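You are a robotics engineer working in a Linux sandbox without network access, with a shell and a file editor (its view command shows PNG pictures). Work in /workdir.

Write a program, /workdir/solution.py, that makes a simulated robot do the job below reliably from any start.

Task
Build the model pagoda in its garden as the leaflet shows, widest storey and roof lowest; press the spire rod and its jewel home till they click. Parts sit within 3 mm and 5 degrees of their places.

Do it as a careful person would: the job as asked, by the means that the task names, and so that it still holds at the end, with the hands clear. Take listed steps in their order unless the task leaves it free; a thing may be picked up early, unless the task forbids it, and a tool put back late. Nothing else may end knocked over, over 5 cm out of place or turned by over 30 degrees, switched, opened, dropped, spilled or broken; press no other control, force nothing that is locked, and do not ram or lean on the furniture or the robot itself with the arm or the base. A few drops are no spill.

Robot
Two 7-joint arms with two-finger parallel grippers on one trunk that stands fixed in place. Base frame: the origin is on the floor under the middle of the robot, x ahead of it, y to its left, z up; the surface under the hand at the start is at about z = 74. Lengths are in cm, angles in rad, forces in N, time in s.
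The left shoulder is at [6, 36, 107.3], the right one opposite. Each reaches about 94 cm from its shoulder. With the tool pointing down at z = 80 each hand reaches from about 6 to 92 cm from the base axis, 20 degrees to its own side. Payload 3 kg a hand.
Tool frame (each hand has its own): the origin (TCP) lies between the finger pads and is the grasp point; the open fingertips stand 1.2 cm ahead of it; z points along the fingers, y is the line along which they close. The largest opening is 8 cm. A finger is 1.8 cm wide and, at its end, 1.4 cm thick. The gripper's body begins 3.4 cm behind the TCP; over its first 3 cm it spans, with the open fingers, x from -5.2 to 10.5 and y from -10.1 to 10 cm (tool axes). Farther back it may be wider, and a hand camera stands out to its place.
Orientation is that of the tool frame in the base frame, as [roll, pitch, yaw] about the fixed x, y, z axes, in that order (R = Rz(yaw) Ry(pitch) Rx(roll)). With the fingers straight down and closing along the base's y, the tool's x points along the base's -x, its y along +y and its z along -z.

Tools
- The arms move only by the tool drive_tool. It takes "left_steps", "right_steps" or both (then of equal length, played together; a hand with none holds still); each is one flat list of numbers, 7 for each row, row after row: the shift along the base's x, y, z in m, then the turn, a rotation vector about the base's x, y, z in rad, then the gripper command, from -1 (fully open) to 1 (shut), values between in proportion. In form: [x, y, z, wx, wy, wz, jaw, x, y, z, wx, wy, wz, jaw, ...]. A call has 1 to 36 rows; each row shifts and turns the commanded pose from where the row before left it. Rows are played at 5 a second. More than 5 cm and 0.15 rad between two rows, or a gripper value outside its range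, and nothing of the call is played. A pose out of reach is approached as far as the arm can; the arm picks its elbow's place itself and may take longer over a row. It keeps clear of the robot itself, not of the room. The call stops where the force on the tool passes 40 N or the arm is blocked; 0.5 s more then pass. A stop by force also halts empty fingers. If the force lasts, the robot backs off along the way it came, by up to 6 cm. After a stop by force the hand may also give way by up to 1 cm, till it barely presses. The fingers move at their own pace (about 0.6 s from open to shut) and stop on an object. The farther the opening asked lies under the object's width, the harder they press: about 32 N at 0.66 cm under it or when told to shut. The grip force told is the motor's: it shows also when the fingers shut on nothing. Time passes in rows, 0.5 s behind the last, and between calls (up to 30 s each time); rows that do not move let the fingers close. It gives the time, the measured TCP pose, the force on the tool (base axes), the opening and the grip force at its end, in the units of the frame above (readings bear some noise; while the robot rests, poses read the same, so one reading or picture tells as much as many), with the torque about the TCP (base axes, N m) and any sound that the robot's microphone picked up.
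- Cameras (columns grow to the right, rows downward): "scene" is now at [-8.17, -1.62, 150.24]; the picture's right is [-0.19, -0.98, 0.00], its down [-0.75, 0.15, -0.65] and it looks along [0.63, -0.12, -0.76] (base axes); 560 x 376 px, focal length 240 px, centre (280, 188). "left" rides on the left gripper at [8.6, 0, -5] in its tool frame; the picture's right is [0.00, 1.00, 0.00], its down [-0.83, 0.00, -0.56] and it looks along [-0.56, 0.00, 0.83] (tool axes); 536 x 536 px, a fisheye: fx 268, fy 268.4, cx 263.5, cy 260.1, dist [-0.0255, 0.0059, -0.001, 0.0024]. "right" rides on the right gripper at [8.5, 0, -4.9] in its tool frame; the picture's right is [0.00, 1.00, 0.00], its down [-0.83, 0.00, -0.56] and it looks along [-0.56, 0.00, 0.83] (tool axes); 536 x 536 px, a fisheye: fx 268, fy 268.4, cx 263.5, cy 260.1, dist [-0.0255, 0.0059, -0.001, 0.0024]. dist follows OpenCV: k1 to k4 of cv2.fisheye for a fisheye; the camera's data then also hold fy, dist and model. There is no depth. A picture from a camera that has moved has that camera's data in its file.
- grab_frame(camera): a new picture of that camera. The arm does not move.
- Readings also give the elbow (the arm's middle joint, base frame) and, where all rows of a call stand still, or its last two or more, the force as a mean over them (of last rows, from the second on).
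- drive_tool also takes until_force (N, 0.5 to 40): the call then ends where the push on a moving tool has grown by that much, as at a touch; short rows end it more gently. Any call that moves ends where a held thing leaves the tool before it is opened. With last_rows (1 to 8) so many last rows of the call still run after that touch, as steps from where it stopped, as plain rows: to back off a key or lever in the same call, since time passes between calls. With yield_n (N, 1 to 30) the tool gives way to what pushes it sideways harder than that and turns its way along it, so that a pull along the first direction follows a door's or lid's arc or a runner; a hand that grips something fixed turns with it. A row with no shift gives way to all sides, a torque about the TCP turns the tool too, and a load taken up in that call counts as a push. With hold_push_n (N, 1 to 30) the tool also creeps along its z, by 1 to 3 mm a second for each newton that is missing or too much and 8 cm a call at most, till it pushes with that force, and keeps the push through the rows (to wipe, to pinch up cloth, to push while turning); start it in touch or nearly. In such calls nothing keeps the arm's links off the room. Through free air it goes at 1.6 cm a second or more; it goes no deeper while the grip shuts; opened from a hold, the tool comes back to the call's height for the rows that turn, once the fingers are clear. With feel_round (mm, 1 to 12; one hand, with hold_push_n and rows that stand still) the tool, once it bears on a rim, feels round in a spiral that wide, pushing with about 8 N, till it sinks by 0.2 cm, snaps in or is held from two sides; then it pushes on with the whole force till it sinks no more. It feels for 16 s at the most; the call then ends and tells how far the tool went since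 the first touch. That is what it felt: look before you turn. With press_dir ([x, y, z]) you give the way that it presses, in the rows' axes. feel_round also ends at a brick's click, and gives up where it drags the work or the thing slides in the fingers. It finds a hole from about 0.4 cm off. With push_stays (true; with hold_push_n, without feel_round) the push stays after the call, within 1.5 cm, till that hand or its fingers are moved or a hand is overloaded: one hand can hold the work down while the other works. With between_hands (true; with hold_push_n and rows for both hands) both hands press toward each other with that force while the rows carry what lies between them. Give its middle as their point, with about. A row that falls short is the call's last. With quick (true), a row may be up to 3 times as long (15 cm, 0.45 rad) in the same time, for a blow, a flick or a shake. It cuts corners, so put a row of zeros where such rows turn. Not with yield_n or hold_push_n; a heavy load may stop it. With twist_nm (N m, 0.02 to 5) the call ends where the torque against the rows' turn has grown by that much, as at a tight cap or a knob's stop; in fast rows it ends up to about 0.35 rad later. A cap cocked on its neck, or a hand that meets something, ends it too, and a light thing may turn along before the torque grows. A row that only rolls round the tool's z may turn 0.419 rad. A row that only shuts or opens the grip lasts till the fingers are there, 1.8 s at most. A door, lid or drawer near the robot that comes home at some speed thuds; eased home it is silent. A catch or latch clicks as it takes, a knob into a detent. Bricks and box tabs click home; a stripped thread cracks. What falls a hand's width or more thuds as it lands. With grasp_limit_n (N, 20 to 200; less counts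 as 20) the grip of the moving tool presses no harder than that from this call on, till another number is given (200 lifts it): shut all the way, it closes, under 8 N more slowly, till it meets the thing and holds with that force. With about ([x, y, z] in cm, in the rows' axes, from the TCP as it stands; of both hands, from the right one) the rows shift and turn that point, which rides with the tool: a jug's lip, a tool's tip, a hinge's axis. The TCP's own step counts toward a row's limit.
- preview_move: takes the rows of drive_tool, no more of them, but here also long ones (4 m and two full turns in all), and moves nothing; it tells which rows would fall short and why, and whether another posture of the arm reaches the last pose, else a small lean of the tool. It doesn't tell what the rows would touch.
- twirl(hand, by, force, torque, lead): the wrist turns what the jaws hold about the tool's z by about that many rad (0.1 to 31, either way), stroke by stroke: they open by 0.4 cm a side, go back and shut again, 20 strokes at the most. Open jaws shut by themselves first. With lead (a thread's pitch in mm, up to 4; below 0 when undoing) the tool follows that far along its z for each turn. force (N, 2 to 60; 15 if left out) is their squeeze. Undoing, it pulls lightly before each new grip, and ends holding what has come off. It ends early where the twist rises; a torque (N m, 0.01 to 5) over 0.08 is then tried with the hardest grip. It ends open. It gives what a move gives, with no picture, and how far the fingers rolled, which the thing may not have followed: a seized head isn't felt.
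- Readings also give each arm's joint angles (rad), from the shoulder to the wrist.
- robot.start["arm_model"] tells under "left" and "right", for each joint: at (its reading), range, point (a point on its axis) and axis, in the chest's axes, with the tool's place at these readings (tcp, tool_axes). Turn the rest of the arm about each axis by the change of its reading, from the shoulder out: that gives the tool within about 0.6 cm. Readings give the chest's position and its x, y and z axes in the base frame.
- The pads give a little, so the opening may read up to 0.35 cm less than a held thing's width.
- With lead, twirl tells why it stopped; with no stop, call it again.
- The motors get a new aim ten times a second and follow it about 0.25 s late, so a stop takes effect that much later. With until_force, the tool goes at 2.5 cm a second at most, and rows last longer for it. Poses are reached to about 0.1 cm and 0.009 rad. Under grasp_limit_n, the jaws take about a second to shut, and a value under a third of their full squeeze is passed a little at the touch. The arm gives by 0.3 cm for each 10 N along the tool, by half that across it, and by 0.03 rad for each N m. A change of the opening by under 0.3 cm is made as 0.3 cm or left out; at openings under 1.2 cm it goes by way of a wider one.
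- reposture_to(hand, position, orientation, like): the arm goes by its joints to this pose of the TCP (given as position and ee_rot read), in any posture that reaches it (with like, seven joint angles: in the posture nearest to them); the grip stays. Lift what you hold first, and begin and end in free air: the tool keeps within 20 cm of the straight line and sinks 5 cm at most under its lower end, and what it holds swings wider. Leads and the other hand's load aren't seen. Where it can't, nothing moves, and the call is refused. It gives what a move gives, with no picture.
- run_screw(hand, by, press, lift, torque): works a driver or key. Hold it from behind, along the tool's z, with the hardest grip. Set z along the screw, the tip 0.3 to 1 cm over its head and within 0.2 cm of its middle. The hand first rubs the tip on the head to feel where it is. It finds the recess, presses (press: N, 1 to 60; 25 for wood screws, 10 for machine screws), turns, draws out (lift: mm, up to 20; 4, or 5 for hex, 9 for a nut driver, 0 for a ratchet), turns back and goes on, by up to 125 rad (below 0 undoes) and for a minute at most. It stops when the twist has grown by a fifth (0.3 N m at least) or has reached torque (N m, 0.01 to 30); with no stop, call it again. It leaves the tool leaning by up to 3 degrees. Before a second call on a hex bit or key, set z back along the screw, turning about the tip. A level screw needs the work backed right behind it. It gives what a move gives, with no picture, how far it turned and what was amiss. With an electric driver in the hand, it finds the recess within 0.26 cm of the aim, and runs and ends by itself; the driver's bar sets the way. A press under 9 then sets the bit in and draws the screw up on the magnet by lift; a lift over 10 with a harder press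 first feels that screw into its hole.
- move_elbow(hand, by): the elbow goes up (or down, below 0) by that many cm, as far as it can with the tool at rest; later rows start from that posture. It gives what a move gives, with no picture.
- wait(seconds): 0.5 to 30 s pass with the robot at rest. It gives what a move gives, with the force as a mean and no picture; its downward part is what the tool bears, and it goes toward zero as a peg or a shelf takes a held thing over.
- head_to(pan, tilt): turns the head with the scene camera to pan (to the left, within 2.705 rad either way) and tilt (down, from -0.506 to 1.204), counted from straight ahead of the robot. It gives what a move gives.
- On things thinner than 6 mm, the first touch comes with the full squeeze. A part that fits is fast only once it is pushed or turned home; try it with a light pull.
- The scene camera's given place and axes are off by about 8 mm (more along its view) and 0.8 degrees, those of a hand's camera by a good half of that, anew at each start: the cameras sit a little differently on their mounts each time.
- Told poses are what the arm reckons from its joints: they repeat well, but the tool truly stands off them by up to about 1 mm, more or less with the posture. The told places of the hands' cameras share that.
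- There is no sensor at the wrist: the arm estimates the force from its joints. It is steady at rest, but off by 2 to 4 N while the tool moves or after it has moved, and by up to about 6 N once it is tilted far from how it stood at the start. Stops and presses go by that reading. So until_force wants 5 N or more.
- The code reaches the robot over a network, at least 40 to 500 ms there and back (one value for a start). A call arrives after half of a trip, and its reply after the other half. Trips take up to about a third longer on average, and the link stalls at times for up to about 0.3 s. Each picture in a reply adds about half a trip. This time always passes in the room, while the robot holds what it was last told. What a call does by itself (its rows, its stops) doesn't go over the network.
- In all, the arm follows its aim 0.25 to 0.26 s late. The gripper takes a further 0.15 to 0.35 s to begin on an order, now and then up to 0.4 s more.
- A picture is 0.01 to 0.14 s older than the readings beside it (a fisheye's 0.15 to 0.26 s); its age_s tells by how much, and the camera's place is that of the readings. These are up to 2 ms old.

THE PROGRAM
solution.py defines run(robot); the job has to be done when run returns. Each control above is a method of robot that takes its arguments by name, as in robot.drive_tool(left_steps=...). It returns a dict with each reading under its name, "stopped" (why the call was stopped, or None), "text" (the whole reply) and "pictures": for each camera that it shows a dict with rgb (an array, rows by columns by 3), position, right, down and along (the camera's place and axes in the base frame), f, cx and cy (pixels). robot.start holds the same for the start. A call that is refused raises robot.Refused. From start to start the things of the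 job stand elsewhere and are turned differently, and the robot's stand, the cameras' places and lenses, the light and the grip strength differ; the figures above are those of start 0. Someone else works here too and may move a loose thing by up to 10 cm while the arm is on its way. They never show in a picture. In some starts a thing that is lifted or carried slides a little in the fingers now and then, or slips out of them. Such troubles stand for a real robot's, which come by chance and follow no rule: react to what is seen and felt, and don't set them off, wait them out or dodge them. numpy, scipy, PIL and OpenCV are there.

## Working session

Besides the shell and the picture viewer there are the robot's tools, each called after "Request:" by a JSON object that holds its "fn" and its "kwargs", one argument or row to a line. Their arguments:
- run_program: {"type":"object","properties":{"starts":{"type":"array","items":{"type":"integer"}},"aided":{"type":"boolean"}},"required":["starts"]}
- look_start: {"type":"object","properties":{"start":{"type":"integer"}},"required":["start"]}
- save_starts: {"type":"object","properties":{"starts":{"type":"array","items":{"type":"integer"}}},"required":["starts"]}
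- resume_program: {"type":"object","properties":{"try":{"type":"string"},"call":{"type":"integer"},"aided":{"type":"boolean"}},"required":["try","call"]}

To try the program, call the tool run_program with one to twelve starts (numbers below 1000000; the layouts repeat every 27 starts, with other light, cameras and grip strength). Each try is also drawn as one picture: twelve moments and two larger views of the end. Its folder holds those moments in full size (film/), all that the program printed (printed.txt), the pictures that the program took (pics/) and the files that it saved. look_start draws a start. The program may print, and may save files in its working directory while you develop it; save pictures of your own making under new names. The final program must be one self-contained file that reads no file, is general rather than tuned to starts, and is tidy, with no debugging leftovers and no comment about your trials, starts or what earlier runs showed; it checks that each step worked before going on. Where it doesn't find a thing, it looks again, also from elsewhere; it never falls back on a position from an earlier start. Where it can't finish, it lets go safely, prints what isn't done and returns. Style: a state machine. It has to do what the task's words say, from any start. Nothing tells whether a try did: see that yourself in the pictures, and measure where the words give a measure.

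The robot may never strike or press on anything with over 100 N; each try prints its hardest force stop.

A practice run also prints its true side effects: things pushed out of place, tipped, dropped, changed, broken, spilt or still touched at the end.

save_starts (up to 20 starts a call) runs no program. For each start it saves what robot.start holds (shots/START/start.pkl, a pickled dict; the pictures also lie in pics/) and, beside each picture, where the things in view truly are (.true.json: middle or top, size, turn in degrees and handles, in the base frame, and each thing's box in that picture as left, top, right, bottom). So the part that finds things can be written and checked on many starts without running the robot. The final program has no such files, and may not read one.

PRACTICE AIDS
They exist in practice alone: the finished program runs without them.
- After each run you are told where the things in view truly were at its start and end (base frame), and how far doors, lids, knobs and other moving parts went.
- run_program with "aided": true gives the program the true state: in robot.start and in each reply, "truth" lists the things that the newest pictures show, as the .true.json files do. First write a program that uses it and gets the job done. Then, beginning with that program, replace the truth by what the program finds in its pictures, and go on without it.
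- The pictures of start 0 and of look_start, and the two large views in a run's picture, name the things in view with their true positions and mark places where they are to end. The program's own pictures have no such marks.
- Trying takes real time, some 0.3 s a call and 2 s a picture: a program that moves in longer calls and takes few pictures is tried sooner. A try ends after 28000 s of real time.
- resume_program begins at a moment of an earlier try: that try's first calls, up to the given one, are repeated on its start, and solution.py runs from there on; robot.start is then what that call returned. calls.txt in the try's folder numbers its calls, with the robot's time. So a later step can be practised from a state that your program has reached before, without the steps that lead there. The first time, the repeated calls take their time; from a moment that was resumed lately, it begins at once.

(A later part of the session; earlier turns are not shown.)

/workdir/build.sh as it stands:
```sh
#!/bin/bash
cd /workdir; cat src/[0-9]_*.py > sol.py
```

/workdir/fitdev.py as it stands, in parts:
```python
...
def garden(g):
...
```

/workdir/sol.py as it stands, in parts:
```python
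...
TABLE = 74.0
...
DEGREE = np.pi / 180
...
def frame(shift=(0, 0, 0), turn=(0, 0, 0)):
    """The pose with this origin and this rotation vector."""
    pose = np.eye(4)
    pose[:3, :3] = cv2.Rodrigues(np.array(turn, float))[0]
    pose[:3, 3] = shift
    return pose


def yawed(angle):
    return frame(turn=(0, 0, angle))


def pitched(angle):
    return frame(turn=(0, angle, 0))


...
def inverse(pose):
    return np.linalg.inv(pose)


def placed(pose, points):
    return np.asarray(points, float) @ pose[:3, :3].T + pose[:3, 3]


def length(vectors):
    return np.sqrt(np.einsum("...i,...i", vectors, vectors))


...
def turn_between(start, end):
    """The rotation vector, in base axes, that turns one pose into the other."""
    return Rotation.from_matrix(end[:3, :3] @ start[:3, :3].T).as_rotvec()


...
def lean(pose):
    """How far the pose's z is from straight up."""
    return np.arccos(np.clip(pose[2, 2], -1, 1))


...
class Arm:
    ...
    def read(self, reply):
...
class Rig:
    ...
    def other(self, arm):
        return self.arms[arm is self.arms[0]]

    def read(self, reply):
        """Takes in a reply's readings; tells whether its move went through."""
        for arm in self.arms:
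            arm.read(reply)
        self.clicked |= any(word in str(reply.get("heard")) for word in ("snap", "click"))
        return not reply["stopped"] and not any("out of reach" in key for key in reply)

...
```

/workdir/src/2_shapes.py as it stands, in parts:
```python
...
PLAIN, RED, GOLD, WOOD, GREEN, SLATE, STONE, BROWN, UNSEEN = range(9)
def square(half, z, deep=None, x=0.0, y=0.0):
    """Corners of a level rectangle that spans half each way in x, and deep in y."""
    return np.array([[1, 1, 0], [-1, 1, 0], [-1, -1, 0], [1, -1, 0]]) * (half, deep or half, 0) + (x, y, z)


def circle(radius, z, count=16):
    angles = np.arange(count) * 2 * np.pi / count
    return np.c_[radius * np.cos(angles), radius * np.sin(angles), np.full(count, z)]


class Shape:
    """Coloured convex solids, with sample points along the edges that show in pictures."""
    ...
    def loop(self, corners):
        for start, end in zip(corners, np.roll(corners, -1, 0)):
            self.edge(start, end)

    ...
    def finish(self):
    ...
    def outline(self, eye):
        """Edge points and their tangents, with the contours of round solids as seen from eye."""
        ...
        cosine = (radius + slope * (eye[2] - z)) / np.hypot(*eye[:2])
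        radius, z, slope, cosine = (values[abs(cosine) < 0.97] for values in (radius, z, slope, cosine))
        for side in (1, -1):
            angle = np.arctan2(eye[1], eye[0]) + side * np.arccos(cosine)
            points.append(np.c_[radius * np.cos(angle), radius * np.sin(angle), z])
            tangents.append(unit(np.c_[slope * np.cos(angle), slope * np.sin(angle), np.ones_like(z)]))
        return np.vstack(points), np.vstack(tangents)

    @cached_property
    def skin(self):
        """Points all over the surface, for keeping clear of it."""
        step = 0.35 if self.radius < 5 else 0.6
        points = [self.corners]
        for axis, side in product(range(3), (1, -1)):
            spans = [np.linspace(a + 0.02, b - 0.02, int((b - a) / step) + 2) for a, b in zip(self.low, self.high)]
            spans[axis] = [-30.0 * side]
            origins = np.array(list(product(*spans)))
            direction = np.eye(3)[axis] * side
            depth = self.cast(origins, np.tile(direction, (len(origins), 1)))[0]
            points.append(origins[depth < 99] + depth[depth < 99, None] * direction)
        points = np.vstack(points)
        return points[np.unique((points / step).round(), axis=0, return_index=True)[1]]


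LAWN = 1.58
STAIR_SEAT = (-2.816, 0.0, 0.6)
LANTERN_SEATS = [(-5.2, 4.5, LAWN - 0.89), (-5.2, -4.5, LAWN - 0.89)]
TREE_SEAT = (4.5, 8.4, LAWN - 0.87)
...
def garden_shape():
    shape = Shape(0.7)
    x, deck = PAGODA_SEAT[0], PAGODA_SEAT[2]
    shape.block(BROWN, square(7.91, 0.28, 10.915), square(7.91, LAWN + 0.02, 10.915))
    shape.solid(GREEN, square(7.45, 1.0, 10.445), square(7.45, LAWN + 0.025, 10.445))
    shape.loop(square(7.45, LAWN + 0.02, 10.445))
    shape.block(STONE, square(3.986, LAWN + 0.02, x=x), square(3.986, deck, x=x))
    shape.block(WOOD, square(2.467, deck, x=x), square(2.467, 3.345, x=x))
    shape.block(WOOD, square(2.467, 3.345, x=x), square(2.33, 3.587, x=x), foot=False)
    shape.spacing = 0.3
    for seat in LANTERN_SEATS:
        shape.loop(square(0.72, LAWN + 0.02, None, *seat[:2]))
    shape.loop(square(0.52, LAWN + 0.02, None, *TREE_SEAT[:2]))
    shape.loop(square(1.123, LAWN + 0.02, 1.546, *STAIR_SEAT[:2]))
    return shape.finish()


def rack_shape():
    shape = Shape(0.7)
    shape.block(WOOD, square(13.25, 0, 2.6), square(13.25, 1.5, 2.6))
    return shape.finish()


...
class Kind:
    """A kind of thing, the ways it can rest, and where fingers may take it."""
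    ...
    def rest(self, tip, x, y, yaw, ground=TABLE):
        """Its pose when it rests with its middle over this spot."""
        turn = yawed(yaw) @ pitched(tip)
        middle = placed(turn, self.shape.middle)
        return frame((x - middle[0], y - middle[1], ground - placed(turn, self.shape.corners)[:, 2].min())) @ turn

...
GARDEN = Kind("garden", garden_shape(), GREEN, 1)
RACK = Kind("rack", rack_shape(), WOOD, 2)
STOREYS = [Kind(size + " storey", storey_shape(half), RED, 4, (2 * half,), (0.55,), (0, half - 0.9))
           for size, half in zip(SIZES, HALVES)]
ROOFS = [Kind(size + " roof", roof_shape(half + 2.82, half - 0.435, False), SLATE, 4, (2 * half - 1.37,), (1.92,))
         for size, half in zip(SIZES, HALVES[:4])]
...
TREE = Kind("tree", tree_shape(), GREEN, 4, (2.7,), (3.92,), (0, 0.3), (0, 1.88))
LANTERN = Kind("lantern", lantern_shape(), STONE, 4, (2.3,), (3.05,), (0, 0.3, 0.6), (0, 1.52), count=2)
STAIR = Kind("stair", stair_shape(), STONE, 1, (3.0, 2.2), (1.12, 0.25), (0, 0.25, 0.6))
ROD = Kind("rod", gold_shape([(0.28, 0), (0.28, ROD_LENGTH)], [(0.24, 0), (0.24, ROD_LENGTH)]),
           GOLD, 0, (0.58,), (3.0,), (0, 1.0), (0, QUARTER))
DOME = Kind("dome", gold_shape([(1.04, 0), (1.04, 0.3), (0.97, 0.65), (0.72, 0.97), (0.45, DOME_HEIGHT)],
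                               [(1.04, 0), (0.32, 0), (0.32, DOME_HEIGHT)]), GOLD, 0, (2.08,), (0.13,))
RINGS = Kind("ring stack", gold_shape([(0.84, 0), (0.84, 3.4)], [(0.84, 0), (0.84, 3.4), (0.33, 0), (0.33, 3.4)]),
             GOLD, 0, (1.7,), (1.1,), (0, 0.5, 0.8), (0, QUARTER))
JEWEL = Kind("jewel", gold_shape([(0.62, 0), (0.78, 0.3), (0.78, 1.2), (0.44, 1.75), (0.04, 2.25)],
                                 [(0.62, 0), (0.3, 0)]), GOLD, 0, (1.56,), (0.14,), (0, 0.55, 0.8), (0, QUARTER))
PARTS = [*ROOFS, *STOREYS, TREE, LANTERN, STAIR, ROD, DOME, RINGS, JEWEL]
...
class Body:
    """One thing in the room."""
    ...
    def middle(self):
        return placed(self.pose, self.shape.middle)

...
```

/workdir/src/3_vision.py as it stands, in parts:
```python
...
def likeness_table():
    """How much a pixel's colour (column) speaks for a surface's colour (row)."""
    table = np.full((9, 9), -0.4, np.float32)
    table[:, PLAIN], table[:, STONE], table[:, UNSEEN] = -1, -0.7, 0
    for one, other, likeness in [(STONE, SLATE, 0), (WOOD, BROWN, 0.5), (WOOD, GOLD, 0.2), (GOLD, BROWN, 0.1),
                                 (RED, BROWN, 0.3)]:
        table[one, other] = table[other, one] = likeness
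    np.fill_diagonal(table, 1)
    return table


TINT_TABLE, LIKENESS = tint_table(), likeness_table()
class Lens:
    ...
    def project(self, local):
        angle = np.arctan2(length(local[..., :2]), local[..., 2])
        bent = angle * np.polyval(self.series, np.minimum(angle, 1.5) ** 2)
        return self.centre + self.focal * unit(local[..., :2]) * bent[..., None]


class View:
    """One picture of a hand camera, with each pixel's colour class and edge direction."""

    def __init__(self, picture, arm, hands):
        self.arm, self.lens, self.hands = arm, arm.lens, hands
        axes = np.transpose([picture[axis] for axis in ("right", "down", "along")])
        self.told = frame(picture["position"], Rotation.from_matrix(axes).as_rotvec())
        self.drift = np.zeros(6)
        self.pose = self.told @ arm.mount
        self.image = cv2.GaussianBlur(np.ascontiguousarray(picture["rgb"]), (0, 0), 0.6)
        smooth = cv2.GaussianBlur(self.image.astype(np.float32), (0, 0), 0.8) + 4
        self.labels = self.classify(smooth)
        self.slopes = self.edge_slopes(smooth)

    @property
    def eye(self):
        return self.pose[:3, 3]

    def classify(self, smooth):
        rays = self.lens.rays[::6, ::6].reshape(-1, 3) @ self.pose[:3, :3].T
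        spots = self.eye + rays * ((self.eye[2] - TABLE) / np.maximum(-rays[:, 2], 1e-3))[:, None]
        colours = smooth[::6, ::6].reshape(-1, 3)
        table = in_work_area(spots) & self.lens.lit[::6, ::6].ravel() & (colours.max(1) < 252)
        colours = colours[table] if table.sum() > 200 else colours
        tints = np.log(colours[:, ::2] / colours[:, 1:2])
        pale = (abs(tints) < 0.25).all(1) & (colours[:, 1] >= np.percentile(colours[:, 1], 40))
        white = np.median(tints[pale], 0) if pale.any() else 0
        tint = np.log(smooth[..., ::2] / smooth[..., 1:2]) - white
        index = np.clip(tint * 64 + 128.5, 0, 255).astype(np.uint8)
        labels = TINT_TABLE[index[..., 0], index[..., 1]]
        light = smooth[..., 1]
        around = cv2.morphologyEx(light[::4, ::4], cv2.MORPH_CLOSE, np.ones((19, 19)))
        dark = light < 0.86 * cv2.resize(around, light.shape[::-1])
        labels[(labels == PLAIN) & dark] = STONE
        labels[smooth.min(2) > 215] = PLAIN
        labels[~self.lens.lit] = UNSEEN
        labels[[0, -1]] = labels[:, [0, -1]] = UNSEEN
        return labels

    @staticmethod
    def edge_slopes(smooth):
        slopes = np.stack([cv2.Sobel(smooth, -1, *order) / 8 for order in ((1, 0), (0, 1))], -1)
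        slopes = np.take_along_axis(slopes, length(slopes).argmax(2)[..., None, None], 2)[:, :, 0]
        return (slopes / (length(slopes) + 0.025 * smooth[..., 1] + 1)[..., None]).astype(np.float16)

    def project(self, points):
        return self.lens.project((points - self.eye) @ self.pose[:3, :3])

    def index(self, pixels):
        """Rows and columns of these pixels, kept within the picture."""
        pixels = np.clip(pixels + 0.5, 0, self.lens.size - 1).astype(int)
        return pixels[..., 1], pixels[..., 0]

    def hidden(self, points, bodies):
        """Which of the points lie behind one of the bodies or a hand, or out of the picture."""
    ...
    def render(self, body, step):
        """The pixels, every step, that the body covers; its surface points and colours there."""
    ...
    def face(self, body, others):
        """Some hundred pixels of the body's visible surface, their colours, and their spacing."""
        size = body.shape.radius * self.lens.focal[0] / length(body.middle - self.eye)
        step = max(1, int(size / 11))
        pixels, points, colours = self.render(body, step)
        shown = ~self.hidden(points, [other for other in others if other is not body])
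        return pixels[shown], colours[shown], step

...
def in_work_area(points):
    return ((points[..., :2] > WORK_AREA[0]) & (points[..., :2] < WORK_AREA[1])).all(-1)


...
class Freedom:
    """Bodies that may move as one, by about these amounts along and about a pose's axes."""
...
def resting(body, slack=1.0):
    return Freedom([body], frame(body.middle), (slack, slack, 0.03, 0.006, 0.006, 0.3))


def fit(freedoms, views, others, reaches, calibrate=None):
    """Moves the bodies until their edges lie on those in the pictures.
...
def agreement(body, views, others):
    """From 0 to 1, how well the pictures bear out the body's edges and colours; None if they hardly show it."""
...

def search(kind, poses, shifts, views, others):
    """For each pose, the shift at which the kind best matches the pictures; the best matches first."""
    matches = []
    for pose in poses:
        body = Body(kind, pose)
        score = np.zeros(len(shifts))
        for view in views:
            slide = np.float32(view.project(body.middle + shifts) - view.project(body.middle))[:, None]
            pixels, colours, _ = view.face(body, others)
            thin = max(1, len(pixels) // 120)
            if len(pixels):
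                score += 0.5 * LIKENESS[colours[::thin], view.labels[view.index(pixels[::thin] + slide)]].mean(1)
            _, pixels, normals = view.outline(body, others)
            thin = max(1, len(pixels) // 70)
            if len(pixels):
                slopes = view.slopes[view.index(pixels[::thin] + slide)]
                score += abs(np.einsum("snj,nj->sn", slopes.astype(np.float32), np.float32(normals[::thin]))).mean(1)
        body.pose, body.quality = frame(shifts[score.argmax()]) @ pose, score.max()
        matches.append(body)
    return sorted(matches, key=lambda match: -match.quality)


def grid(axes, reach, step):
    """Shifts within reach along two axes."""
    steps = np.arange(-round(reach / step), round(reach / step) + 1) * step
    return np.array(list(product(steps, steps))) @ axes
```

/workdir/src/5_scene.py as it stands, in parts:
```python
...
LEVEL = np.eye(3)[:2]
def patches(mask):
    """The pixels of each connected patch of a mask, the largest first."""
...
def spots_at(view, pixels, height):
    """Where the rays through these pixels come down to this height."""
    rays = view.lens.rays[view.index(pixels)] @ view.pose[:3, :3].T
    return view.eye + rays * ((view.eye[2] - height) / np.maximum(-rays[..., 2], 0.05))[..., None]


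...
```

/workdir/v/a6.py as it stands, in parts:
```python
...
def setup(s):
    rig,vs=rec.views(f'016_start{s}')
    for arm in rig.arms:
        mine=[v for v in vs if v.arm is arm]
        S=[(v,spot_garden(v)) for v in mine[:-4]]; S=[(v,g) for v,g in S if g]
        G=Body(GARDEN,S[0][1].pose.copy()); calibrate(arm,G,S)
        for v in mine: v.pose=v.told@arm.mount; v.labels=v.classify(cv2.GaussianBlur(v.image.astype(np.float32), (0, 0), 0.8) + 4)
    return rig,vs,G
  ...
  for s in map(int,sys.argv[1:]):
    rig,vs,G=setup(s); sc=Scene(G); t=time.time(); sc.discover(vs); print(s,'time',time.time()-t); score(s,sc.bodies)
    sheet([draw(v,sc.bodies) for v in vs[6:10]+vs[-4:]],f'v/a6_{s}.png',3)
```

```bash
cd /workdir && python - <<'EOF'
p='src/2_shapes.py'; s=open(p).read()
s=s.replace("step = 0.35 if self.radius < 5 else 0.6","step = np.clip(self.radius / 16, 0.35, 1.2)")
s=s.replace('''    shape.spacing = 0.3
    for seat in LANTERN_SEATS:
        shape.loop(square(0.72, LAWN + 0.02, None, *seat[:2]))
    shape.loop(square(0.52, LAWN + 0.02, None, *TREE_SEAT[:2]))
    shape.loop(square(1.123, LAWN + 0.02, 1.546, *STAIR_SEAT[:2]))
    return shape.finish()
''','''    shape.solid(STONE, *[square(1.75, z, 1.5, -5.7) for z in (1.0, LAWN + 0.028)])
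    shape.spacing = 0.3
    sockets = [(0.72, 0.72, seat) for seat in LANTERN_SEATS] + [(0.52, 0.52, TREE_SEAT), (1.123, 1.546, STAIR_SEAT)]
    for half, deep, (x, y, _) in sockets:
        shape.solid(UNSEEN, *[square(half, z, deep, x, y) for z in (1.0, LAWN + 0.028)])
        shape.loop(square(half, LAWN + 0.02, deep, x, y))
    return shape.finish()


def leaflet_shape():
    shape = Shape(1.2)

    def sheet(left, right, low, high, front):
        return placed(pitched(0.6), [(-front, y, z) for y, z in [(left, low), (right, low), (right, high), (left, high)]])

    for colour, bounds, front in [(PLAIN, (20.85, -20.85, 1.0, 30.5), 0), (GREEN, (-10.55, -19.45, 2.3, 9.0), 0.01),
                                  (SLATE, (-12.75, -17.35, 4.4, 8.9), 0.02)]:
        shape.solid(colour, sheet(*bounds, front), sheet(*bounds, -0.8))
        shape.loop(sheet(*bounds, front))
        shape.spacing = 0.3
    return shape.finish()
''')
s=s.replace('''RACK = Kind("rack", rack_shape(), WOOD, 2)
''','''RACK = Kind("rack", rack_shape(), WOOD, 2)
LEAFLET = Kind("leaflet", leaflet_shape(), GREEN, 1)
''')
open(p,'w').write(s)

p='src/3_vision.py'; s=open(p).read()
s=s.replace('''    np.fill_diagonal(table, 1)
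''','''    np.fill_diagonal(table, 1)
    table[UNSEEN] = 0
''')
s=s.replace('''        smooth = cv2.GaussianBlur(self.image.astype(np.float32), (0, 0), 0.8) + 4
        self.labels = self.classify(smooth)
        self.slopes = self.edge_slopes(smooth)
''','')
s=s.replace('''    def classify(self, smooth):
''','''    def smoothed(self):
        return cv2.GaussianBlur(self.image.astype(np.float32), (0, 0), 0.8) + 4

    @cached_property
    def labels(self):
        """Each pixel's colour class."""
        smooth = self.smoothed()
''')
s=s.replace('''        light = smooth[..., 1]
        around =''','''        light = np.where(labels == GREEN, np.percentile(colours[:, 1], 80), smooth[..., 1])
        around =''')
a=s.index('    @staticmethod\n    def edge_slopes'); b=s.index('    def project(self, points)')
s=s[:a]+'''    @cached_property
    def ridges(self):
        """For each of eight directions, how clearly each pixel lies on an edge across it."""
        smooth = self.smoothed()
        slopes = np.stack([cv2.Sobel(smooth, -1, *order) / 8 for order in ((1, 0), (0, 1))], -1)
        slopes = np.take_along_axis(slopes, length(slopes).argmax(2)[..., None, None], 2)[:, :, 0]
        slopes *= 255 / (length(slopes) + 0.025 * smooth[..., 1] + 1)[..., None]
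        return np.array([np.uint8(abs(slopes @ np.float32(way[:2]))) for way in circle(1, 0)[:8]])

'''+s[b:]
s=s.replace('''"""One picture of a hand camera, with each pixel's colour class and edge direction."""''','''"""One picture of a hand camera, and where that camera stood."""''')
a=s.index('def search('); b=s.index('def grid(')
s=s[:a]+'''def search(kind, poses, shifts, views, others):
    """For each pose, the shift at which the kind best matches the pictures; the best matches first."""
    matches = []
    for pose in poses:
        body = Body(kind, pose)
        score = np.zeros(len(shifts))
        for view in views:
            strides = np.array([1, view.lens.size[0]])
            slide = (view.project(body.middle + shifts) - view.project(body.middle)).round().astype(int) @ strides
            pixels, colours, _ = view.face(body, others)
            thin = slice(None, None, 1 + len(pixels) // 150)
            if len(pixels):
                seen = view.labels.take(slide[:, None] + pixels[thin] @ strides, mode="clip")
                score += 0.5 * LIKENESS.take(seen + len(LIKENESS) * colours[thin]).mean(1)
            _, pixels, normals = view.outline(body, others)
            thin = slice(None, None, 1 + len(pixels) // 100)
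            if len(pixels):
                ways = (np.arctan2(normals[:, 1], normals[:, 0]) * 8 / np.pi).round().astype(int) % 8
                places = ways * view.labels.size + pixels.round().astype(int) @ strides
                score += view.ridges.take(slide[:, None] + places[thin], mode="clip").mean(1) / 255
        body.pose, body.quality = frame(shifts[score.argmax()]) @ pose, score.max()
        matches.append(body)
    return sorted(matches, key=lambda match: -match.quality)


'''+s[b:]
open(p,'w').write(s)

p='src/5_scene.py'; s=open(p).read()
a=s.index('CLUES = '); s=s[:a]+'''def spot_leaflet(views, garden):
    """The leaflet, found by its green plan of the garden, or None."""
    plan = placed(pitched(0.6), (0, -15, 5))
    matches = []
    for view in views:
        for patch in patches(view.labels == GREEN)[:6]:
            spot = spots_at(view, patch.mean(0), TABLE + plan[2])
            if len(patch) > 150 and spot[0] > garden.middle[0] + 15 and length(spot - view.eye) < 45:
                poses = [frame(spot) @ yawed(yaw * DEGREE) @ frame(-plan) for yaw in range(-15, 16, 3)]
                matches += search(LEAFLET, poses, grid(LEVEL, 3, 0.25), [view], [])[:1]
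    matches = sorted(matches, key=lambda match: -match.quality)[:3]
    for leaflet in matches:
        near = views_of(placed(leaflet.pose, plan), views, [], 4)
        fit([Freedom([leaflet], leaflet.pose, (1, 1, 0.2, 0.005, 0.05, 0.1))], near, [], (5, 4, 3, 2))
        leaflet.quality = agreement(leaflet, near, []) or 0
    return max((match for match in matches if match.quality > 0.3), key=lambda match: match.quality, default=None)


CLUES = {WOOD: [RACK, *ROOFS[:4]], RED: STOREYS, GREEN: [TREE], GOLD: [ROOFS[4], ROD, DOME, RINGS, JEWEL],
         STONE: [LANTERN, STAIR]}
LEAST_AREA = {WOOD: 3, RED: 2, GREEN: 2.5, GOLD: 0.7, STONE: 1.5}
CONVINCING = 0.56


@dataclass(eq=False)
class Clue:
    """A patch of colour that no known thing explains."""
    view: View
    colour: int
    pixels: np.ndarray

    def __post_init__(self):
        self.centre = self.pixels.mean(0)
        self.spot = spots_at(self.view, self.centre, TABLE + 1.5)
        self.distance = length(self.spot - self.view.eye)
        self.area = len(self.pixels) * (self.distance / self.view.lens.focal[0]) ** 2

    def covered_by(self, body):
        if length(self.spot - body.middle) > 25:
            return np.zeros(len(self.pixels), bool)
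        return grown(silhouettes(self.view, [body])[0], 7)[self.view.index(self.pixels)]


def grown(mask, size):
    return cv2.dilate(np.uint8(mask), np.ones((size, size))) > 0


def silhouettes(view, bodies):
    """Masks of where the bodies show, and of the lawn and the rack, on which other things may lie."""
    masks = np.zeros((2, *view.labels.shape), bool)
    for body in bodies:
        pixels, _, colours = view.render(body, 3)
        backdrop = (colours == body.kind.colour) & (body.kind in (GARDEN, RACK))
        masks[backdrop.astype(int), pixels[:, 1], pixels[:, 0]] = True
    return grown(masks[0], 3), grown(masks[1], 3)


def clues_in(view, colours, bodies):
    solid, backdrop = silhouettes(view, [*bodies, *view.hands])
    for colour in colours:
        mask = (view.labels == colour) & ~grown(solid | backdrop & (colour in (WOOD, GREEN)), 7)
        if colour == STONE:
            light = np.log(view.smoothed()[..., 1])
            mask &= cv2.GaussianBlur(abs(light - cv2.GaussianBlur(light, (0, 0), 2.2)), (0, 0), 2) > 0.016
            mask &= ~grown(solid, 15) & ~(grown(backdrop, 15) & grown(~backdrop, 9))
        mask = cv2.morphologyEx(np.uint8(mask), cv2.MORPH_OPEN, np.ones((4, 4) if colour in (WOOD, STONE) else (2, 2)))
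        for patch in patches(cv2.morphologyEx(mask, cv2.MORPH_CLOSE, np.ones((5, 5)))):
            yield Clue(view, colour, patch)


def views_of(point, views, others, most=3):
    """The nearest views that show this point."""
    views = sorted(views, key=lambda view: length(view.eye - point))
    return [view for view in views if not view.hidden(point[None], others)[0]][:most]


def guesses(kind, clue, others):
    """Groups of resting poses that would put a thing of this kind under the clue."""
    grounds = [TABLE]
    for body in others:
        if body.kind in (GARDEN, RACK) and kind.shape.radius < 6:
            top = TABLE + (LAWN if body.kind is GARDEN else body.shape.high[2])
            local = placed(inverse(body.pose), spots_at(clue.view, clue.centre, top + 1))
            if (abs(local[:2]) < body.shape.high[:2] + 2).all():
                grounds.append(top)
    for tip, ground in product(kind.tips, grounds):
        if kind is ROD and not tip and ground > TABLE:
            ground -= 1.1
        period = 2 * np.pi if tip else 2 * np.pi / kind.fold if kind.fold else 0.01
        reach = kind.shape.radius if tip else length(kind.shape.high[:2])
        height = placed(kind.rest(tip, 0, 0, 0, ground), kind.shape.middle)[2] + (kind in ROOFS)
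        x, y, _ = spots_at(clue.view, clue.centre, height)
        yield [kind.rest(tip, x, y, yaw, ground) for yaw in np.arange(0, period, np.clip(0.5 / reach, 0.03, 0.3))]


def identify(clue, views, others):
    """The thing that best explains a clue, or None."""
    views = [clue.view] + [view for view in views_of(clue.spot, views, []) if view is not clue.view][:2]
    spread = np.ptp(spots_at(clue.view, clue.pixels, TABLE + 1.5)[:, :2], axis=0).max()
    taken = np.array([other.middle for other in others if other.kind in PARTS] + [(0, 0, 0)])
    best, best_merit = None, 0
    for kind in CLUES[clue.colour]:
        if clue.colour == WOOD and (kind is RACK) != (clue.area > 45):
            continue
        reach = np.clip(spread / 2 - 0.5 * kind.shape.radius, 0.9, 3.5) + (kind is RACK or clue.colour == STONE)
        for poses in guesses(kind, clue, others):
            shifts = grid(LEVEL, reach, 0.2)
            shifts = shifts[length(placed(poses[0], kind.shape.middle) + shifts[:, None] - taken).min(1) > 1.5]
            for body in search(kind, poses, shifts, views[:2], others)[:2] if len(shifts) else []:
                fit([resting(body)], views, others, (4, 3, 2, 1.5))
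                body.quality = agreement(body, views, others) or 0
                merit = body.quality * (0.6 + 0.4 * clue.covered_by(body).mean())
                if merit > best_merit and length(body.middle - taken).min() > 1.3:
                    best, best_merit = body, merit
    return best


class Scene:
    """What is known of the things in the room."""

    def __init__(self, garden):
        self.garden = garden
        self.bodies = [garden]

    def all_of(self, kind):
        return [body for body in self.bodies if body.kind is kind]

    def lacks(self, colour):
        return any(len(self.all_of(kind)) < kind.count for kind in CLUES[colour])

    def discover(self, views, reach=38):
        """Adds the missing things that these views show."""
        for colours in (WOOD,), (RED, GREEN, GOLD), (STONE,):
            colours = [colour for colour in colours if self.lacks(colour)]
            clues = [clue for view in views if colours for clue in clues_in(view, colours, self.bodies)]
            while clues := [clue for clue in clues if self.lacks(clue.colour) and clue.distance < reach
                            and in_work_area(clue.spot) and LEAST_AREA[clue.colour] < clue.area < 200]:
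                clue = min(clues, key=lambda clue: clue.distance - min(clue.area / LEAST_AREA[clue.colour], 5))
                t=time.time()
                body = identify(clue, views, self.bodies)
                if body: print('   ',clue.colour,clue.spot,round(clue.area,1),round(clue.distance),body.kind.name,body.middle,round(lean(body.pose),1),round(body.quality,2),round(time.time()-t,1))
                if body and body.quality > CONVINCING:
                    self.bodies.append(body)
                    rests = [(each, each.pixels[~each.covered_by(body)]) for each in clues]
                    clues = [Clue(each.view, each.colour, rest) for each, rest in rests
                             if 0.25 * len(each.pixels) < len(rest) <= len(each.pixels) - (each is clue)]
                else:
                    clues.remove(clue)
import time
'''
open(p,'w').write(s)
p='v/a6.py'; s=open(p).read()
s=s.replace("; v.labels=v.classify(cv2.GaussianBlur(v.image.astype(np.float32), (0, 0), 0.8) + 4)","")
s=s.replace("t=time.time(); sc.discover(vs)","t=time.time(); L=spot_leaflet(vs,G); print('leaflet',L.pose[:3,3]-G.pose[:3,3],turn_between(np.eye(4),L.pose)/DEGREE,L.quality,time.time()-t); sc.bodies.append(L); sc.discover(vs)")
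open(p,'w').write(s)
EOF
./build.sh; python v/a6.py 11 8
```

```text
leaflet [30.1  -3.18 -0.39] [-0.09 -4.52 -2.37] 0.6052437225026236 0.6454863548278809
    3 [ 72.69 -10.96  75.5 ] 24.5 21 middling roof [71.96 -9.57 75.45] 0.0 0.09 0.9
    3 [ 73.33 -11.92  75.5 ] 30.7 24 middling roof [ 72.91 -11.39  75.45] 0.0 0.1 0.9
    3 [73.39 -9.08 75.5 ] 62.7 24 rack [74.03 -6.31 74.75] 0.0 0.29 0.4
    3 [ 57.93 -49.53  75.5 ] 15.1 25 middling roof [ 57.91 -49.78  75.42] 0.0 0.81 0.8
    3 [ 72.29 -47.92  75.5 ] 18.0 26 wide roof [ 71.99 -48.26  75.43] 0.0 0.83 0.9
    3 [73.76 -2.03 75.5 ] 115.6 26 rack [74.01 -0.76 74.73] 0.0 0.86 0.6
    3 [ 47.55 -63.91  75.5 ] 21.7 27 widest roof [ 47.15 -63.77  75.44] 0.0 0.72 0.9
    3 [ 69.31 -64.63  75.5 ] 10.5 25 narrow roof [ 69.07 -64.43  75.43] 0.0 0.81 0.8
    1 [ 42.16 -30.26  75.5 ] 12.3 16 narrowest storey [ 42.32 -30.26  75.07] 0.0 0.86 0.7
    2 [ 72.68 -36.05  75.5 ] 2.8 18 dome [ 72.88 -36.58  74.61] 0.0 0.85 0.8
    1 [ 39.15 -10.93  75.5 ] 11.9 21 wide storey [ 37.91 -10.22  75.09] 0.0 0.85 0.7
    2 [ 80.13 -24.54  75.5 ] 6.0 24 narrowest roof [ 79.16 -24.08  76.03] 0.0 0.92 0.9
    1 [62.86  1.06 75.5 ] 12.1 25 narrow storey [62.81  0.8  75.05] 0.0 0.83 0.8
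    2 [67.26 -5.26 75.5 ] 2.3 24 jewel [67.3  -5.64 74.76] 1.6 0.91 0.9
    1 [77.02 20.41 75.5 ] 16.0 28 middling storey [76.84 20.36 75.07] 0.0 0.74 0.9
    2 [74.57 -4.67 75.5 ] 2.3 27 rod [73.99 -6.01 77.79] 0.0 0.84 1.6
    2 [74.65  7.39 75.5 ] 6.9 29 ring stack [73.7   6.72 77.2 ] 0.0 0.83 1.6
    4 [47.29 10.41 75.5 ] 12.8 30 tree [45.95 11.8  78.15] 0.0 0.78 0.6
    1 [85.2   3.53 75.5 ] 21.9 33 widest storey [85.19  3.43 75.08] 0.0 0.82 0.9
    6 [ 68.67 -26.67  75.5 ] 9.7 17 stair [ 66.09 -24.38  76.57] 0.0 0.42 1.9
    6 [ 68.92 -28.19  75.5 ] 6.2 24 lantern [ 64.58 -28.33  75.08] 1.5 0.37 2.0
    6 [ 68.9  -30.82  75.5 ] 2.7 22 stair [ 68.15 -31.93  74.99] 0.0 0.34 1.8
    6 [ 59.17 -13.17  75.5 ] 3.3 23 stair [ 62.5  -13.82  74.98] 0.0 0.3 1.8
    6 [67.44  5.43 75.5 ] 23.9 26 lantern [66.13  3.97 75.07] 1.5 0.71 1.1
    6 [64.01 13.07 75.5 ] 12.0 26 stair [63.79 12.49 74.98] 0.0 0.7 0.8
    6 [68.27  6.95 75.5 ] 13.4 27 lantern [68.16  7.8  76.37] 0.0 0.64 1.0
11 time 30.007079601287842
OFF tree [ 0.05 -0.    0.05] 5.4 0.78 0
rest [('garden', [60.0, -25.0, 76.0], 0.0), ('leaflet', [98.2, -28.5, 87.1], 0.61), ('rack', [74.0, -0.8, 74.7], 0.86), ('jewel', [67.3, -5.6, 74.8], 0.91), ('rod', [74.0, -6.0, 77.8], 0.84)]
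leaflet [30.05 -1.73 -0.02] [-0.68 -2.37 -8.72] 0.3733238048646218 0.7128641605377197
    3 [72.96  9.01 75.5 ] 24.2 20 middling roof [71.96  8.49 75.45] 0.0 0.1 0.8
    3 [ 44.35 -24.05  75.5 ] 13.6 23 middling roof [ 44.14 -23.63  75.39] 0.0 0.72 0.7
    3 [73.35  8.89 75.5 ] 40.4 25 narrow roof [76.07  9.06 75.45] 0.0 0.12 0.9
    3 [73.63 10.98 75.5 ] 63.9 25 rack [73.88 12.38 74.77] 0.0 0.36 0.4
    3 [73.84 20.19 75.5 ] 116.9 26 rack [73.99 19.22 74.73] 0.0 0.81 0.5
    3 [ 61.53 -43.21  75.5 ] 23.5 27 widest roof [ 61.5 -43.7  75.4] 0.0 0.69 0.8
    3 [ 78.08 -24.44  75.5 ] 17.5 28 wide roof [ 77.57 -24.77  75.4 ] 0.0 0.74 0.8
    3 [72.93 11.98 75.5 ] 65.9 29 rack [73.68 13.62 74.73] 0.0 0.51 0.4
    3 [73.05 14.57 75.5 ] 90.0 30 rack [74.01 17.02 74.73] 0.0 0.72 0.6
    3 [73.89 14.84 75.5 ] 99.4 32 rack [73.97 17.71 74.73] 0.0 0.7 0.6
    3 [ 31.84 -76.03  75.5 ] 9.9 31 middling roof [ 31.58 -75.26  75.44] 0.0 0.12 0.9
    3 [ 59.75 -76.05  75.5 ] 9.2 31 widest roof [ 60.02 -76.04  75.45] 0.0 0.09 0.8
    3 [ 79.92 -42.74  75.5 ] 10.6 32 narrow roof [ 79.27 -43.35  75.43] 0.0 0.79 0.8
    1 [56.72 13.25 75.5 ] 4.1 13 narrowest storey [57.07 14.19 75.1 ] 0.0 0.29 0.7
    2 [65.59 10.58 75.5 ] 2.3 15 jewel [65.97 10.17 74.8 ] 1.6 0.85 1.0
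    2 [76.02 -9.32 75.5 ] 7.0 17 narrowest roof [75.57 -9.22 76.  ] 0.0 0.83 1.0
    1 [41.94  3.59 75.5 ] 17.7 18 wide storey [41.99  3.42 75.07] 0.0 0.79 0.8
    1 [73.08  1.2  75.5 ] 13.1 20 narrowest storey [73.18  1.18 75.1 ] 0.0 0.74 0.9
    1 [78.99  2.   75.5 ] 4.2 21 narrowest storey [80.23  2.98 75.1 ] 0.0 0.32 0.8
    1 [57.16 15.16 75.5 ] 14.6 24 narrow storey [57.14 15.24 75.06] 0.0 0.82 0.8
    1 [40.75 31.75 75.5 ] 13.9 25 middling storey [40.6  31.56 75.08] 0.0 0.77 1.0
    1 [79.42  2.11 75.5 ] 5.4 23 narrowest storey [80.63  2.64 75.11] 0.0 0.59 0.8
    2 [73.88 30.38 75.5 ] 5.3 27 ring stack [72.9  29.77 77.2 ] 0.0 0.79 3.4
    2 [74.51 15.69 75.5 ] 2.6 28 rod [73.96 13.98 77.79] 0.0 0.88 3.4
    1 [84.46  2.3  75.5 ] 7.9 31 wide storey [82.54  2.56 75.07] 0.0 0.52 1.0
    1 [83.97  2.44 75.5 ] 12.9 32 widest storey [82.29  2.51 75.07] 0.0 0.73 0.9
    2 [ 68.22 -79.17  75.5 ] 125.9 33 rod [ 67.74 -80.08  77.4 ] 0.0 0.24 1.1
    2 [ 36.34 -81.58  75.5 ] 43.8 34 jewel [ 39.18 -81.2   74.78] 1.6 0.42 0.9
    2 [84.35 17.03 75.5 ] 2.2 33 dome [85.24 16.57 74.62] 0.0 0.93 1.0
    6 [ 68.94 -10.28  75.5 ] 6.2 17 lantern [65.44 -7.25 75.08] 1.5 0.3 2.1
    6 [ 50.99 -22.35  75.5 ] 2.5 15 lantern [ 49.52 -21.03  75.07] 1.5 0.2 0.9
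    6 [ 42.91 -16.6   75.5 ] 2.6 18 stair [ 41.5  -18.08  74.98] 0.0 0.26 0.9
    6 [68.9  -0.04 75.5 ] 4.5 20 stair [65.49 -3.89 76.56] 0.0 0.37 2.0
    6 [ 48.21 -17.48  75.5 ] 1.8 19 stair [ 48.13 -19.19  75.  ] 0.0 0.25 0.8
    6 [ 47.28 -17.51  75.5 ] 3.7 21 stair [ 49.44 -19.61  74.98] 0.0 0.18 1.0
    6 [ 46.65 -16.74  75.5 ] 3.6 21 lantern [ 47.55 -18.69  75.08] 1.5 0.22 0.9
    6 [59.07 26.13 75.5 ] 9.1 24 lantern [58.83 26.08 76.38] 0.0 0.66 0.9
    6 [ 49.35 -17.7   75.5 ] 2.0 21 stair [ 49.2  -19.18  74.97] 0.0 0.28 0.8
    6 [57.25 31.18 75.5 ] 14.5 26 stair [56.56 31.61 74.99] 0.0 0.75 1.0
    6 [68.94 -0.32 75.5 ] 3.7 25 lantern [67.09 -2.36 75.07] 1.5 0.32 1.9
    6 [42.54  3.19 75.5 ] 2.4 24 lantern [44.33  2.2  76.36] 0.0 0.28 0.9
    6 [42.43  3.36 75.5 ] 1.9 24 lantern [44.38  2.3  76.37] 0.0 0.26 0.8
    6 [70.65 -2.66 75.5 ] 1.7 24 stair [68.54 -1.26 76.55] 0.0 0.33 1.9
    6 [41.7   3.01 75.5 ] 3.2 25 stair [42.81  1.67 74.99] 0.0 0.32 0.9
    6 [43.56 28.93 75.5 ] 2.3 25 stair [42.72 29.18 74.97] 0.0 0.5 0.9
    6 [73.31  5.06 75.5 ] 3.8 28 stair [72.71  4.8  76.48] 0.0 0.28 4.2
    6 [74.4   4.94 75.5 ] 3.2 28 stair [73.77  4.06 75.  ] 0.0 0.25 4.1
    6 [ 42.19 -16.46  75.5 ] 1.9 28 stair [ 41.5  -17.97  74.98] 0.0 0.31 0.9
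    6 [60.49 23.06 75.5 ] 4.4 29 stair [59.58 25.83 74.99] 0.0 0.41 1.0
    6 [ 51.9  -21.61  75.5 ] 3.8 29 stair [ 49.45 -20.19  74.98] 0.0 0.28 1.1
    6 [79.46 38.58 75.5 ] 12.6 32 lantern [78.96 38.42 76.39] 0.0 0.68 1.1
8 time 62.23108506202698
MISSING tree [93.2, 18.2, 78.1]
rest [('garden', [59.9, -5.0, 76.0], 0.0), ('leaflet', [98.6, -8.0, 87.2], 0.37), ('rack', [74.0, 19.2, 74.7], 0.81), ('rack', [74.0, 17.0, 74.7], 0.72), ('rack', [74.0, 17.7, 74.7], 0.7), ('jewel', [66.0, 10.2, 74.8], 0.85), ('narrowest storey', [80.6, 2.6, 75.1], 0.59), ('rod', [74.0, 14.0, 77.8], 0.88)]
```

```bash
cd /workdir && python - <<'EOF'
p='src/2_shapes.py'; s=open(p).read()
s=s.replace('''        shape.loop(sheet(*bounds, front))
        shape.spacing = 0.3
    return''','''        shape.loop(sheet(*bounds, front))
        shape.spacing = 0.5
    for bounds in (10.05, 0, 1.8, 28.7), (20.15, -10.05, 10.5, 19.6):
        shape.loop(sheet(*bounds, 0))
    return''')
open(p,'w').write(s)
p='src/5_scene.py'; s=open(p).read()
s=s.replace("STONE: 1.5}","STONE: 4.5}")
s=s.replace("self.spot = spots_at(self.view, self.centre, TABLE + 1.5)","self.spot = spots_at(self.view, self.centre, TABLE + (4 if self.colour == GREEN else 1.5))")
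s=s.replace("clue.distance - min(clue.area / LEAST_AREA[clue.colour], 5))","clue.distance - 3 * np.sqrt(clue.area))")
s=s.replace('''        if clue.colour == WOOD and (kind is RACK) != (clue.area > 45):
            continue
''','''        if clue.colour == WOOD and (kind is RACK) != (clue.area > 45):
            continue
''')
s=s.replace('''        self.bodies = [garden]
''','''        self.bodies = [garden]
        self.middle = garden.middle[:2]

    def on_table(self, spot):
        return (abs(spot[:2] - self.middle - (1.5, 0)) < (36, 62)).all()

    def add(self, body):
        """Takes in a body unless a likelier one fills its place; tells whether it did."""
        rivals = [other for other in self.bodies if other.kind.colour == body.kind.colour and overlap(body, other)]
        if any(rival.built or rival.quality > body.quality for rival in rivals):
            return False
        self.bodies = [other for other in self.bodies if other not in rivals] + [body]
        return True
''')
s=s.replace("and in_work_area(clue.spot) and LEAST","and self.on_table(clue.spot) and LEAST")
s=s.replace('''                if body and body.quality > CONVINCING:
                    self.bodies.append(body)
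''','''                if body and body.quality > CONVINCING and self.add(body):
''')
s=s.replace('''class Scene:''','''def overlap(one, other):
    """Whether two bodies would reach well into each other."""
    local = placed(inverse(other.pose) @ one.pose, one.shape.skin)
    return ((local > other.shape.low + 0.3) & (local < other.shape.high - 0.3)).all(1).mean() > 0.08


class Scene:''')
open(p,'w').write(s)
EOF
./build.sh; python v/a6.py 11 8 12 13 14 21 > v/a6.txt; grep -v '^   ' v/a6.txt; grep '^   ' v/a6.txt | awk '$(NF-1)>0.45 && $(NF-1)<0.68'
```

```text
leaflet [29.54 -3.71  0.04] [-0.19 -0.49 -2.57] 0.6698122868230837 0.7517757415771484
11 time 39.76113224029541
rest [('garden', [60.0, -25.0, 76.0], 0.0), ('leaflet', [98.6, -29.0, 86.9], 0.67), ('rack', [74.0, -0.8, 74.7], 0.86), ('rack', [73.9, -0.7, 74.7], 0.8), ('rack', [73.9, -5.6, 74.7], 0.63), ('rack', [73.9, -2.1, 74.7], 0.75), ('rack', [74.0, -5.5, 74.7], 0.66), ('jewel', [67.3, -5.6, 74.8], 0.91), ('rod', [74.0, -6.0, 77.8], 0.84)]
leaflet [29.74 -3.67 -0.26] [-0.09 -3.05 -4.71] 0.5549524266478253 0.8165719509124756
8 time 36.88576626777649
MISSING tree [93.2, 18.2, 78.1]
rest [('garden', [59.9, -5.0, 76.0], 0.0), ('leaflet', [98.2, -9.4, 87.0], 0.55), ('rack', [74.0, 19.2, 74.7], 0.81), ('rack', [74.0, 17.0, 74.7], 0.72), ('rack', [74.0, 17.4, 74.7], 0.71), ('jewel', [66.0, 10.2, 74.8], 0.85), ('rod', [74.0, 14.0, 77.8], 0.88)]
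leaflet [28.8   8.65 -0.18] [-0.29 -0.92 -2.28] 0.4644481308549885 0.8757433891296387
12 time 40.908249378204346
OFF tree [ 0.03 -0.08  0.04] -25.8 0.7 0
rest [('garden', [59.9, -20.0, 76.0], 0.0), ('leaflet', [97.7, -11.7, 86.8], 0.46), ('rack', [73.3, 3.2, 74.7], 0.78), ('rack', [73.3, 3.1, 74.8], 0.78), ('rack', [73.5, -1.4, 74.8], 0.6), ('rack', [73.4, -0.1, 74.8], 0.74), ('rack', [73.4, -0.1, 74.8], 0.72), ('rod', [73.5, -2.0, 77.4], 0.84), ('jewel', [56.0, 2.8, 74.8], 0.84)]
leaflet [27.56 -4.33 -0.08] [-0.12 -2.53 -6.7 ] 0.6387278125646478 0.7804133892059326
13 time 35.89077115058899
rest [('garden', [59.8, -15.1, 76.0], 0.0), ('leaflet', [96.0, -20.5, 87.2], 0.64), ('rack', [74.7, 11.7, 74.8], 0.91), ('rack', [74.8, 12.5, 74.8], 0.83), ('rack', [74.4, 9.0, 74.8], 0.75), ('rack', [74.1, 6.0, 74.8], 0.59), ('jewel', [82.0, -7.0, 74.8], 0.87), ('rod', [74.1, 6.5, 77.4], 0.81)]
leaflet [30.06 -9.67 -0.52] [-0.04 -3.75  3.32] 0.5574819827834249 0.7173793315887451
14 time 37.90593194961548
OFF tree [ 0.05 -0.03  0.06] -9.4 0.8 0
OFF stair [-21.81 -33.44  -0.02] -101.8 0.65 0
rest [('garden', [59.9, -5.0, 76.0], 0.0), ('leaflet', [98.3, -14.2, 86.9], 0.56), ('rack', [73.9, 19.2, 74.7], 0.86), ('rack', [73.9, 18.7, 74.7], 0.8), ('rack', [73.9, 16.1, 74.7], 0.72), ('rack', [73.8, 15.8, 74.7], 0.75), ('rack', [73.9, 19.9, 74.8], 0.81), ('rod', [73.9, 14.0, 77.8], 0.89), ('jewel', [82.9, 14.0, 74.8], 0.89)]
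leaflet [29.9  -3.36 -0.31] [-0.03 -4.66 -0.86] 0.6079370682337503 1.0595483779907227
21 time 35.37529158592224
OFF narrowest storey [ 0.37 -0.06  0.  ] -0.0 0.6 0
OFF tree [0.09 0.06 0.06] -3.7 0.82 0
rest [('garden', [59.9, -15.0, 76.0], 0.0), ('leaflet', [98.0, -18.5, 87.3], 0.61), ('rack', [74.0, 8.3, 74.7], 0.74), ('rack', [74.0, 8.4, 74.7], 0.78), ('rack', [74.0, 5.0, 74.8], 0.63), ('rod', [73.9, 4.0, 77.8], 0.85), ('jewel', [84.6, -31.7, 74.8], 0.85), ('stair', [65.6, -15.7, 75.0], 0.57), ('stair', [64.9, -18.1, 75.0], 0.89)]
    3 [73.13 -8.01 75.5 ] 65.4 29 rack [73.92 -5.59 74.72] 0.0 0.63 0.5
    3 [72.78 -8.99 75.5 ] 49.1 36 rack [74.   -5.5  74.74] 0.0 0.66 0.6
    6 [68.28  6.84 75.5 ] 13.2 27 lantern [68.16  7.8  76.37] 0.0 0.63 1.2
    3 [73.14 11.57 75.5 ] 52.7 37 rack [73.96 13.26 74.79] 0.0 0.55 0.6
    1 [82.11  2.64 75.5 ] 22.7 29 widest storey [82.42  2.41 75.09] 0.0 0.67 1.1
    6 [59.07 26.13 75.5 ] 9.1 24 lantern [58.83 26.08 76.38] 0.0 0.66 1.0
    3 [72.7  -3.39 75.5 ] 72.2 28 rack [73.51 -1.36 74.76] 0.0 0.6 0.6
    1 [83.41 22.96 75.5 ] 14.3 31 narrow storey [83.4  22.99 75.09] 0.0 0.66 1.0
    6 [83.27 -6.   75.5 ] 11.7 31 lantern [82.4  -6.01 76.4 ] 0.0 0.62 1.3
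    6 [82.47  0.8  75.5 ] 10.4 30 lantern [81.89  0.83 76.39] 0.0 0.58 1.2
    3 [73.4  2.5 75.5] 51.9 25 rack [73.9   5.03 74.75] 0.0 0.5 0.5
    3 [73.24  3.69 75.5 ] 58.5 30 rack [74.09  6.04 74.78] 0.0 0.59 0.5
    6 [71.46 -4.93 75.5 ] 7.5 20 lantern [71.75 -5.46 76.41] 0.0 0.67 2.8
    6 [62.98  4.19 75.5 ] 11.9 25 lantern [62.31  3.47 76.38] 0.0 0.62 0.9
    3 [ 77.98 -17.02  75.5 ] 8.5 20 narrow roof [ 78.45 -16.6   75.44] 0.0 0.54 0.8
    3 [ 79.01 -17.31  75.5 ] 13.9 27 wide roof [ 78.93 -16.97  75.43] 0.0 0.66 0.9
    6 [68.93 -0.59 75.5 ] 5.2 24 stair [66.09 -4.94 74.98] 0.0 0.65 2.2
    3 [73.43  0.86 75.5 ] 62.2 25 rack [73.93  3.52 74.74] 0.0 0.54 0.5
    3 [73.19  2.08 75.5 ] 68.8 30 rack [73.97  4.98 74.76] 0.0 0.63 0.6
    1 [54.13 20.32 75.5 ] 5.6 26 narrowest storey [53.07 20.34 75.1 ] 0.0 0.6 0.9
    6 [ 69.05 -20.02  75.5 ] 7.3 18 stair [ 65.59 -15.65  74.98] 0.0 0.57 2.1
    6 [85.35 -9.28 75.5 ] 12.6 33 lantern [84.82 -9.08 76.39] 0.0 0.64 1.3
```

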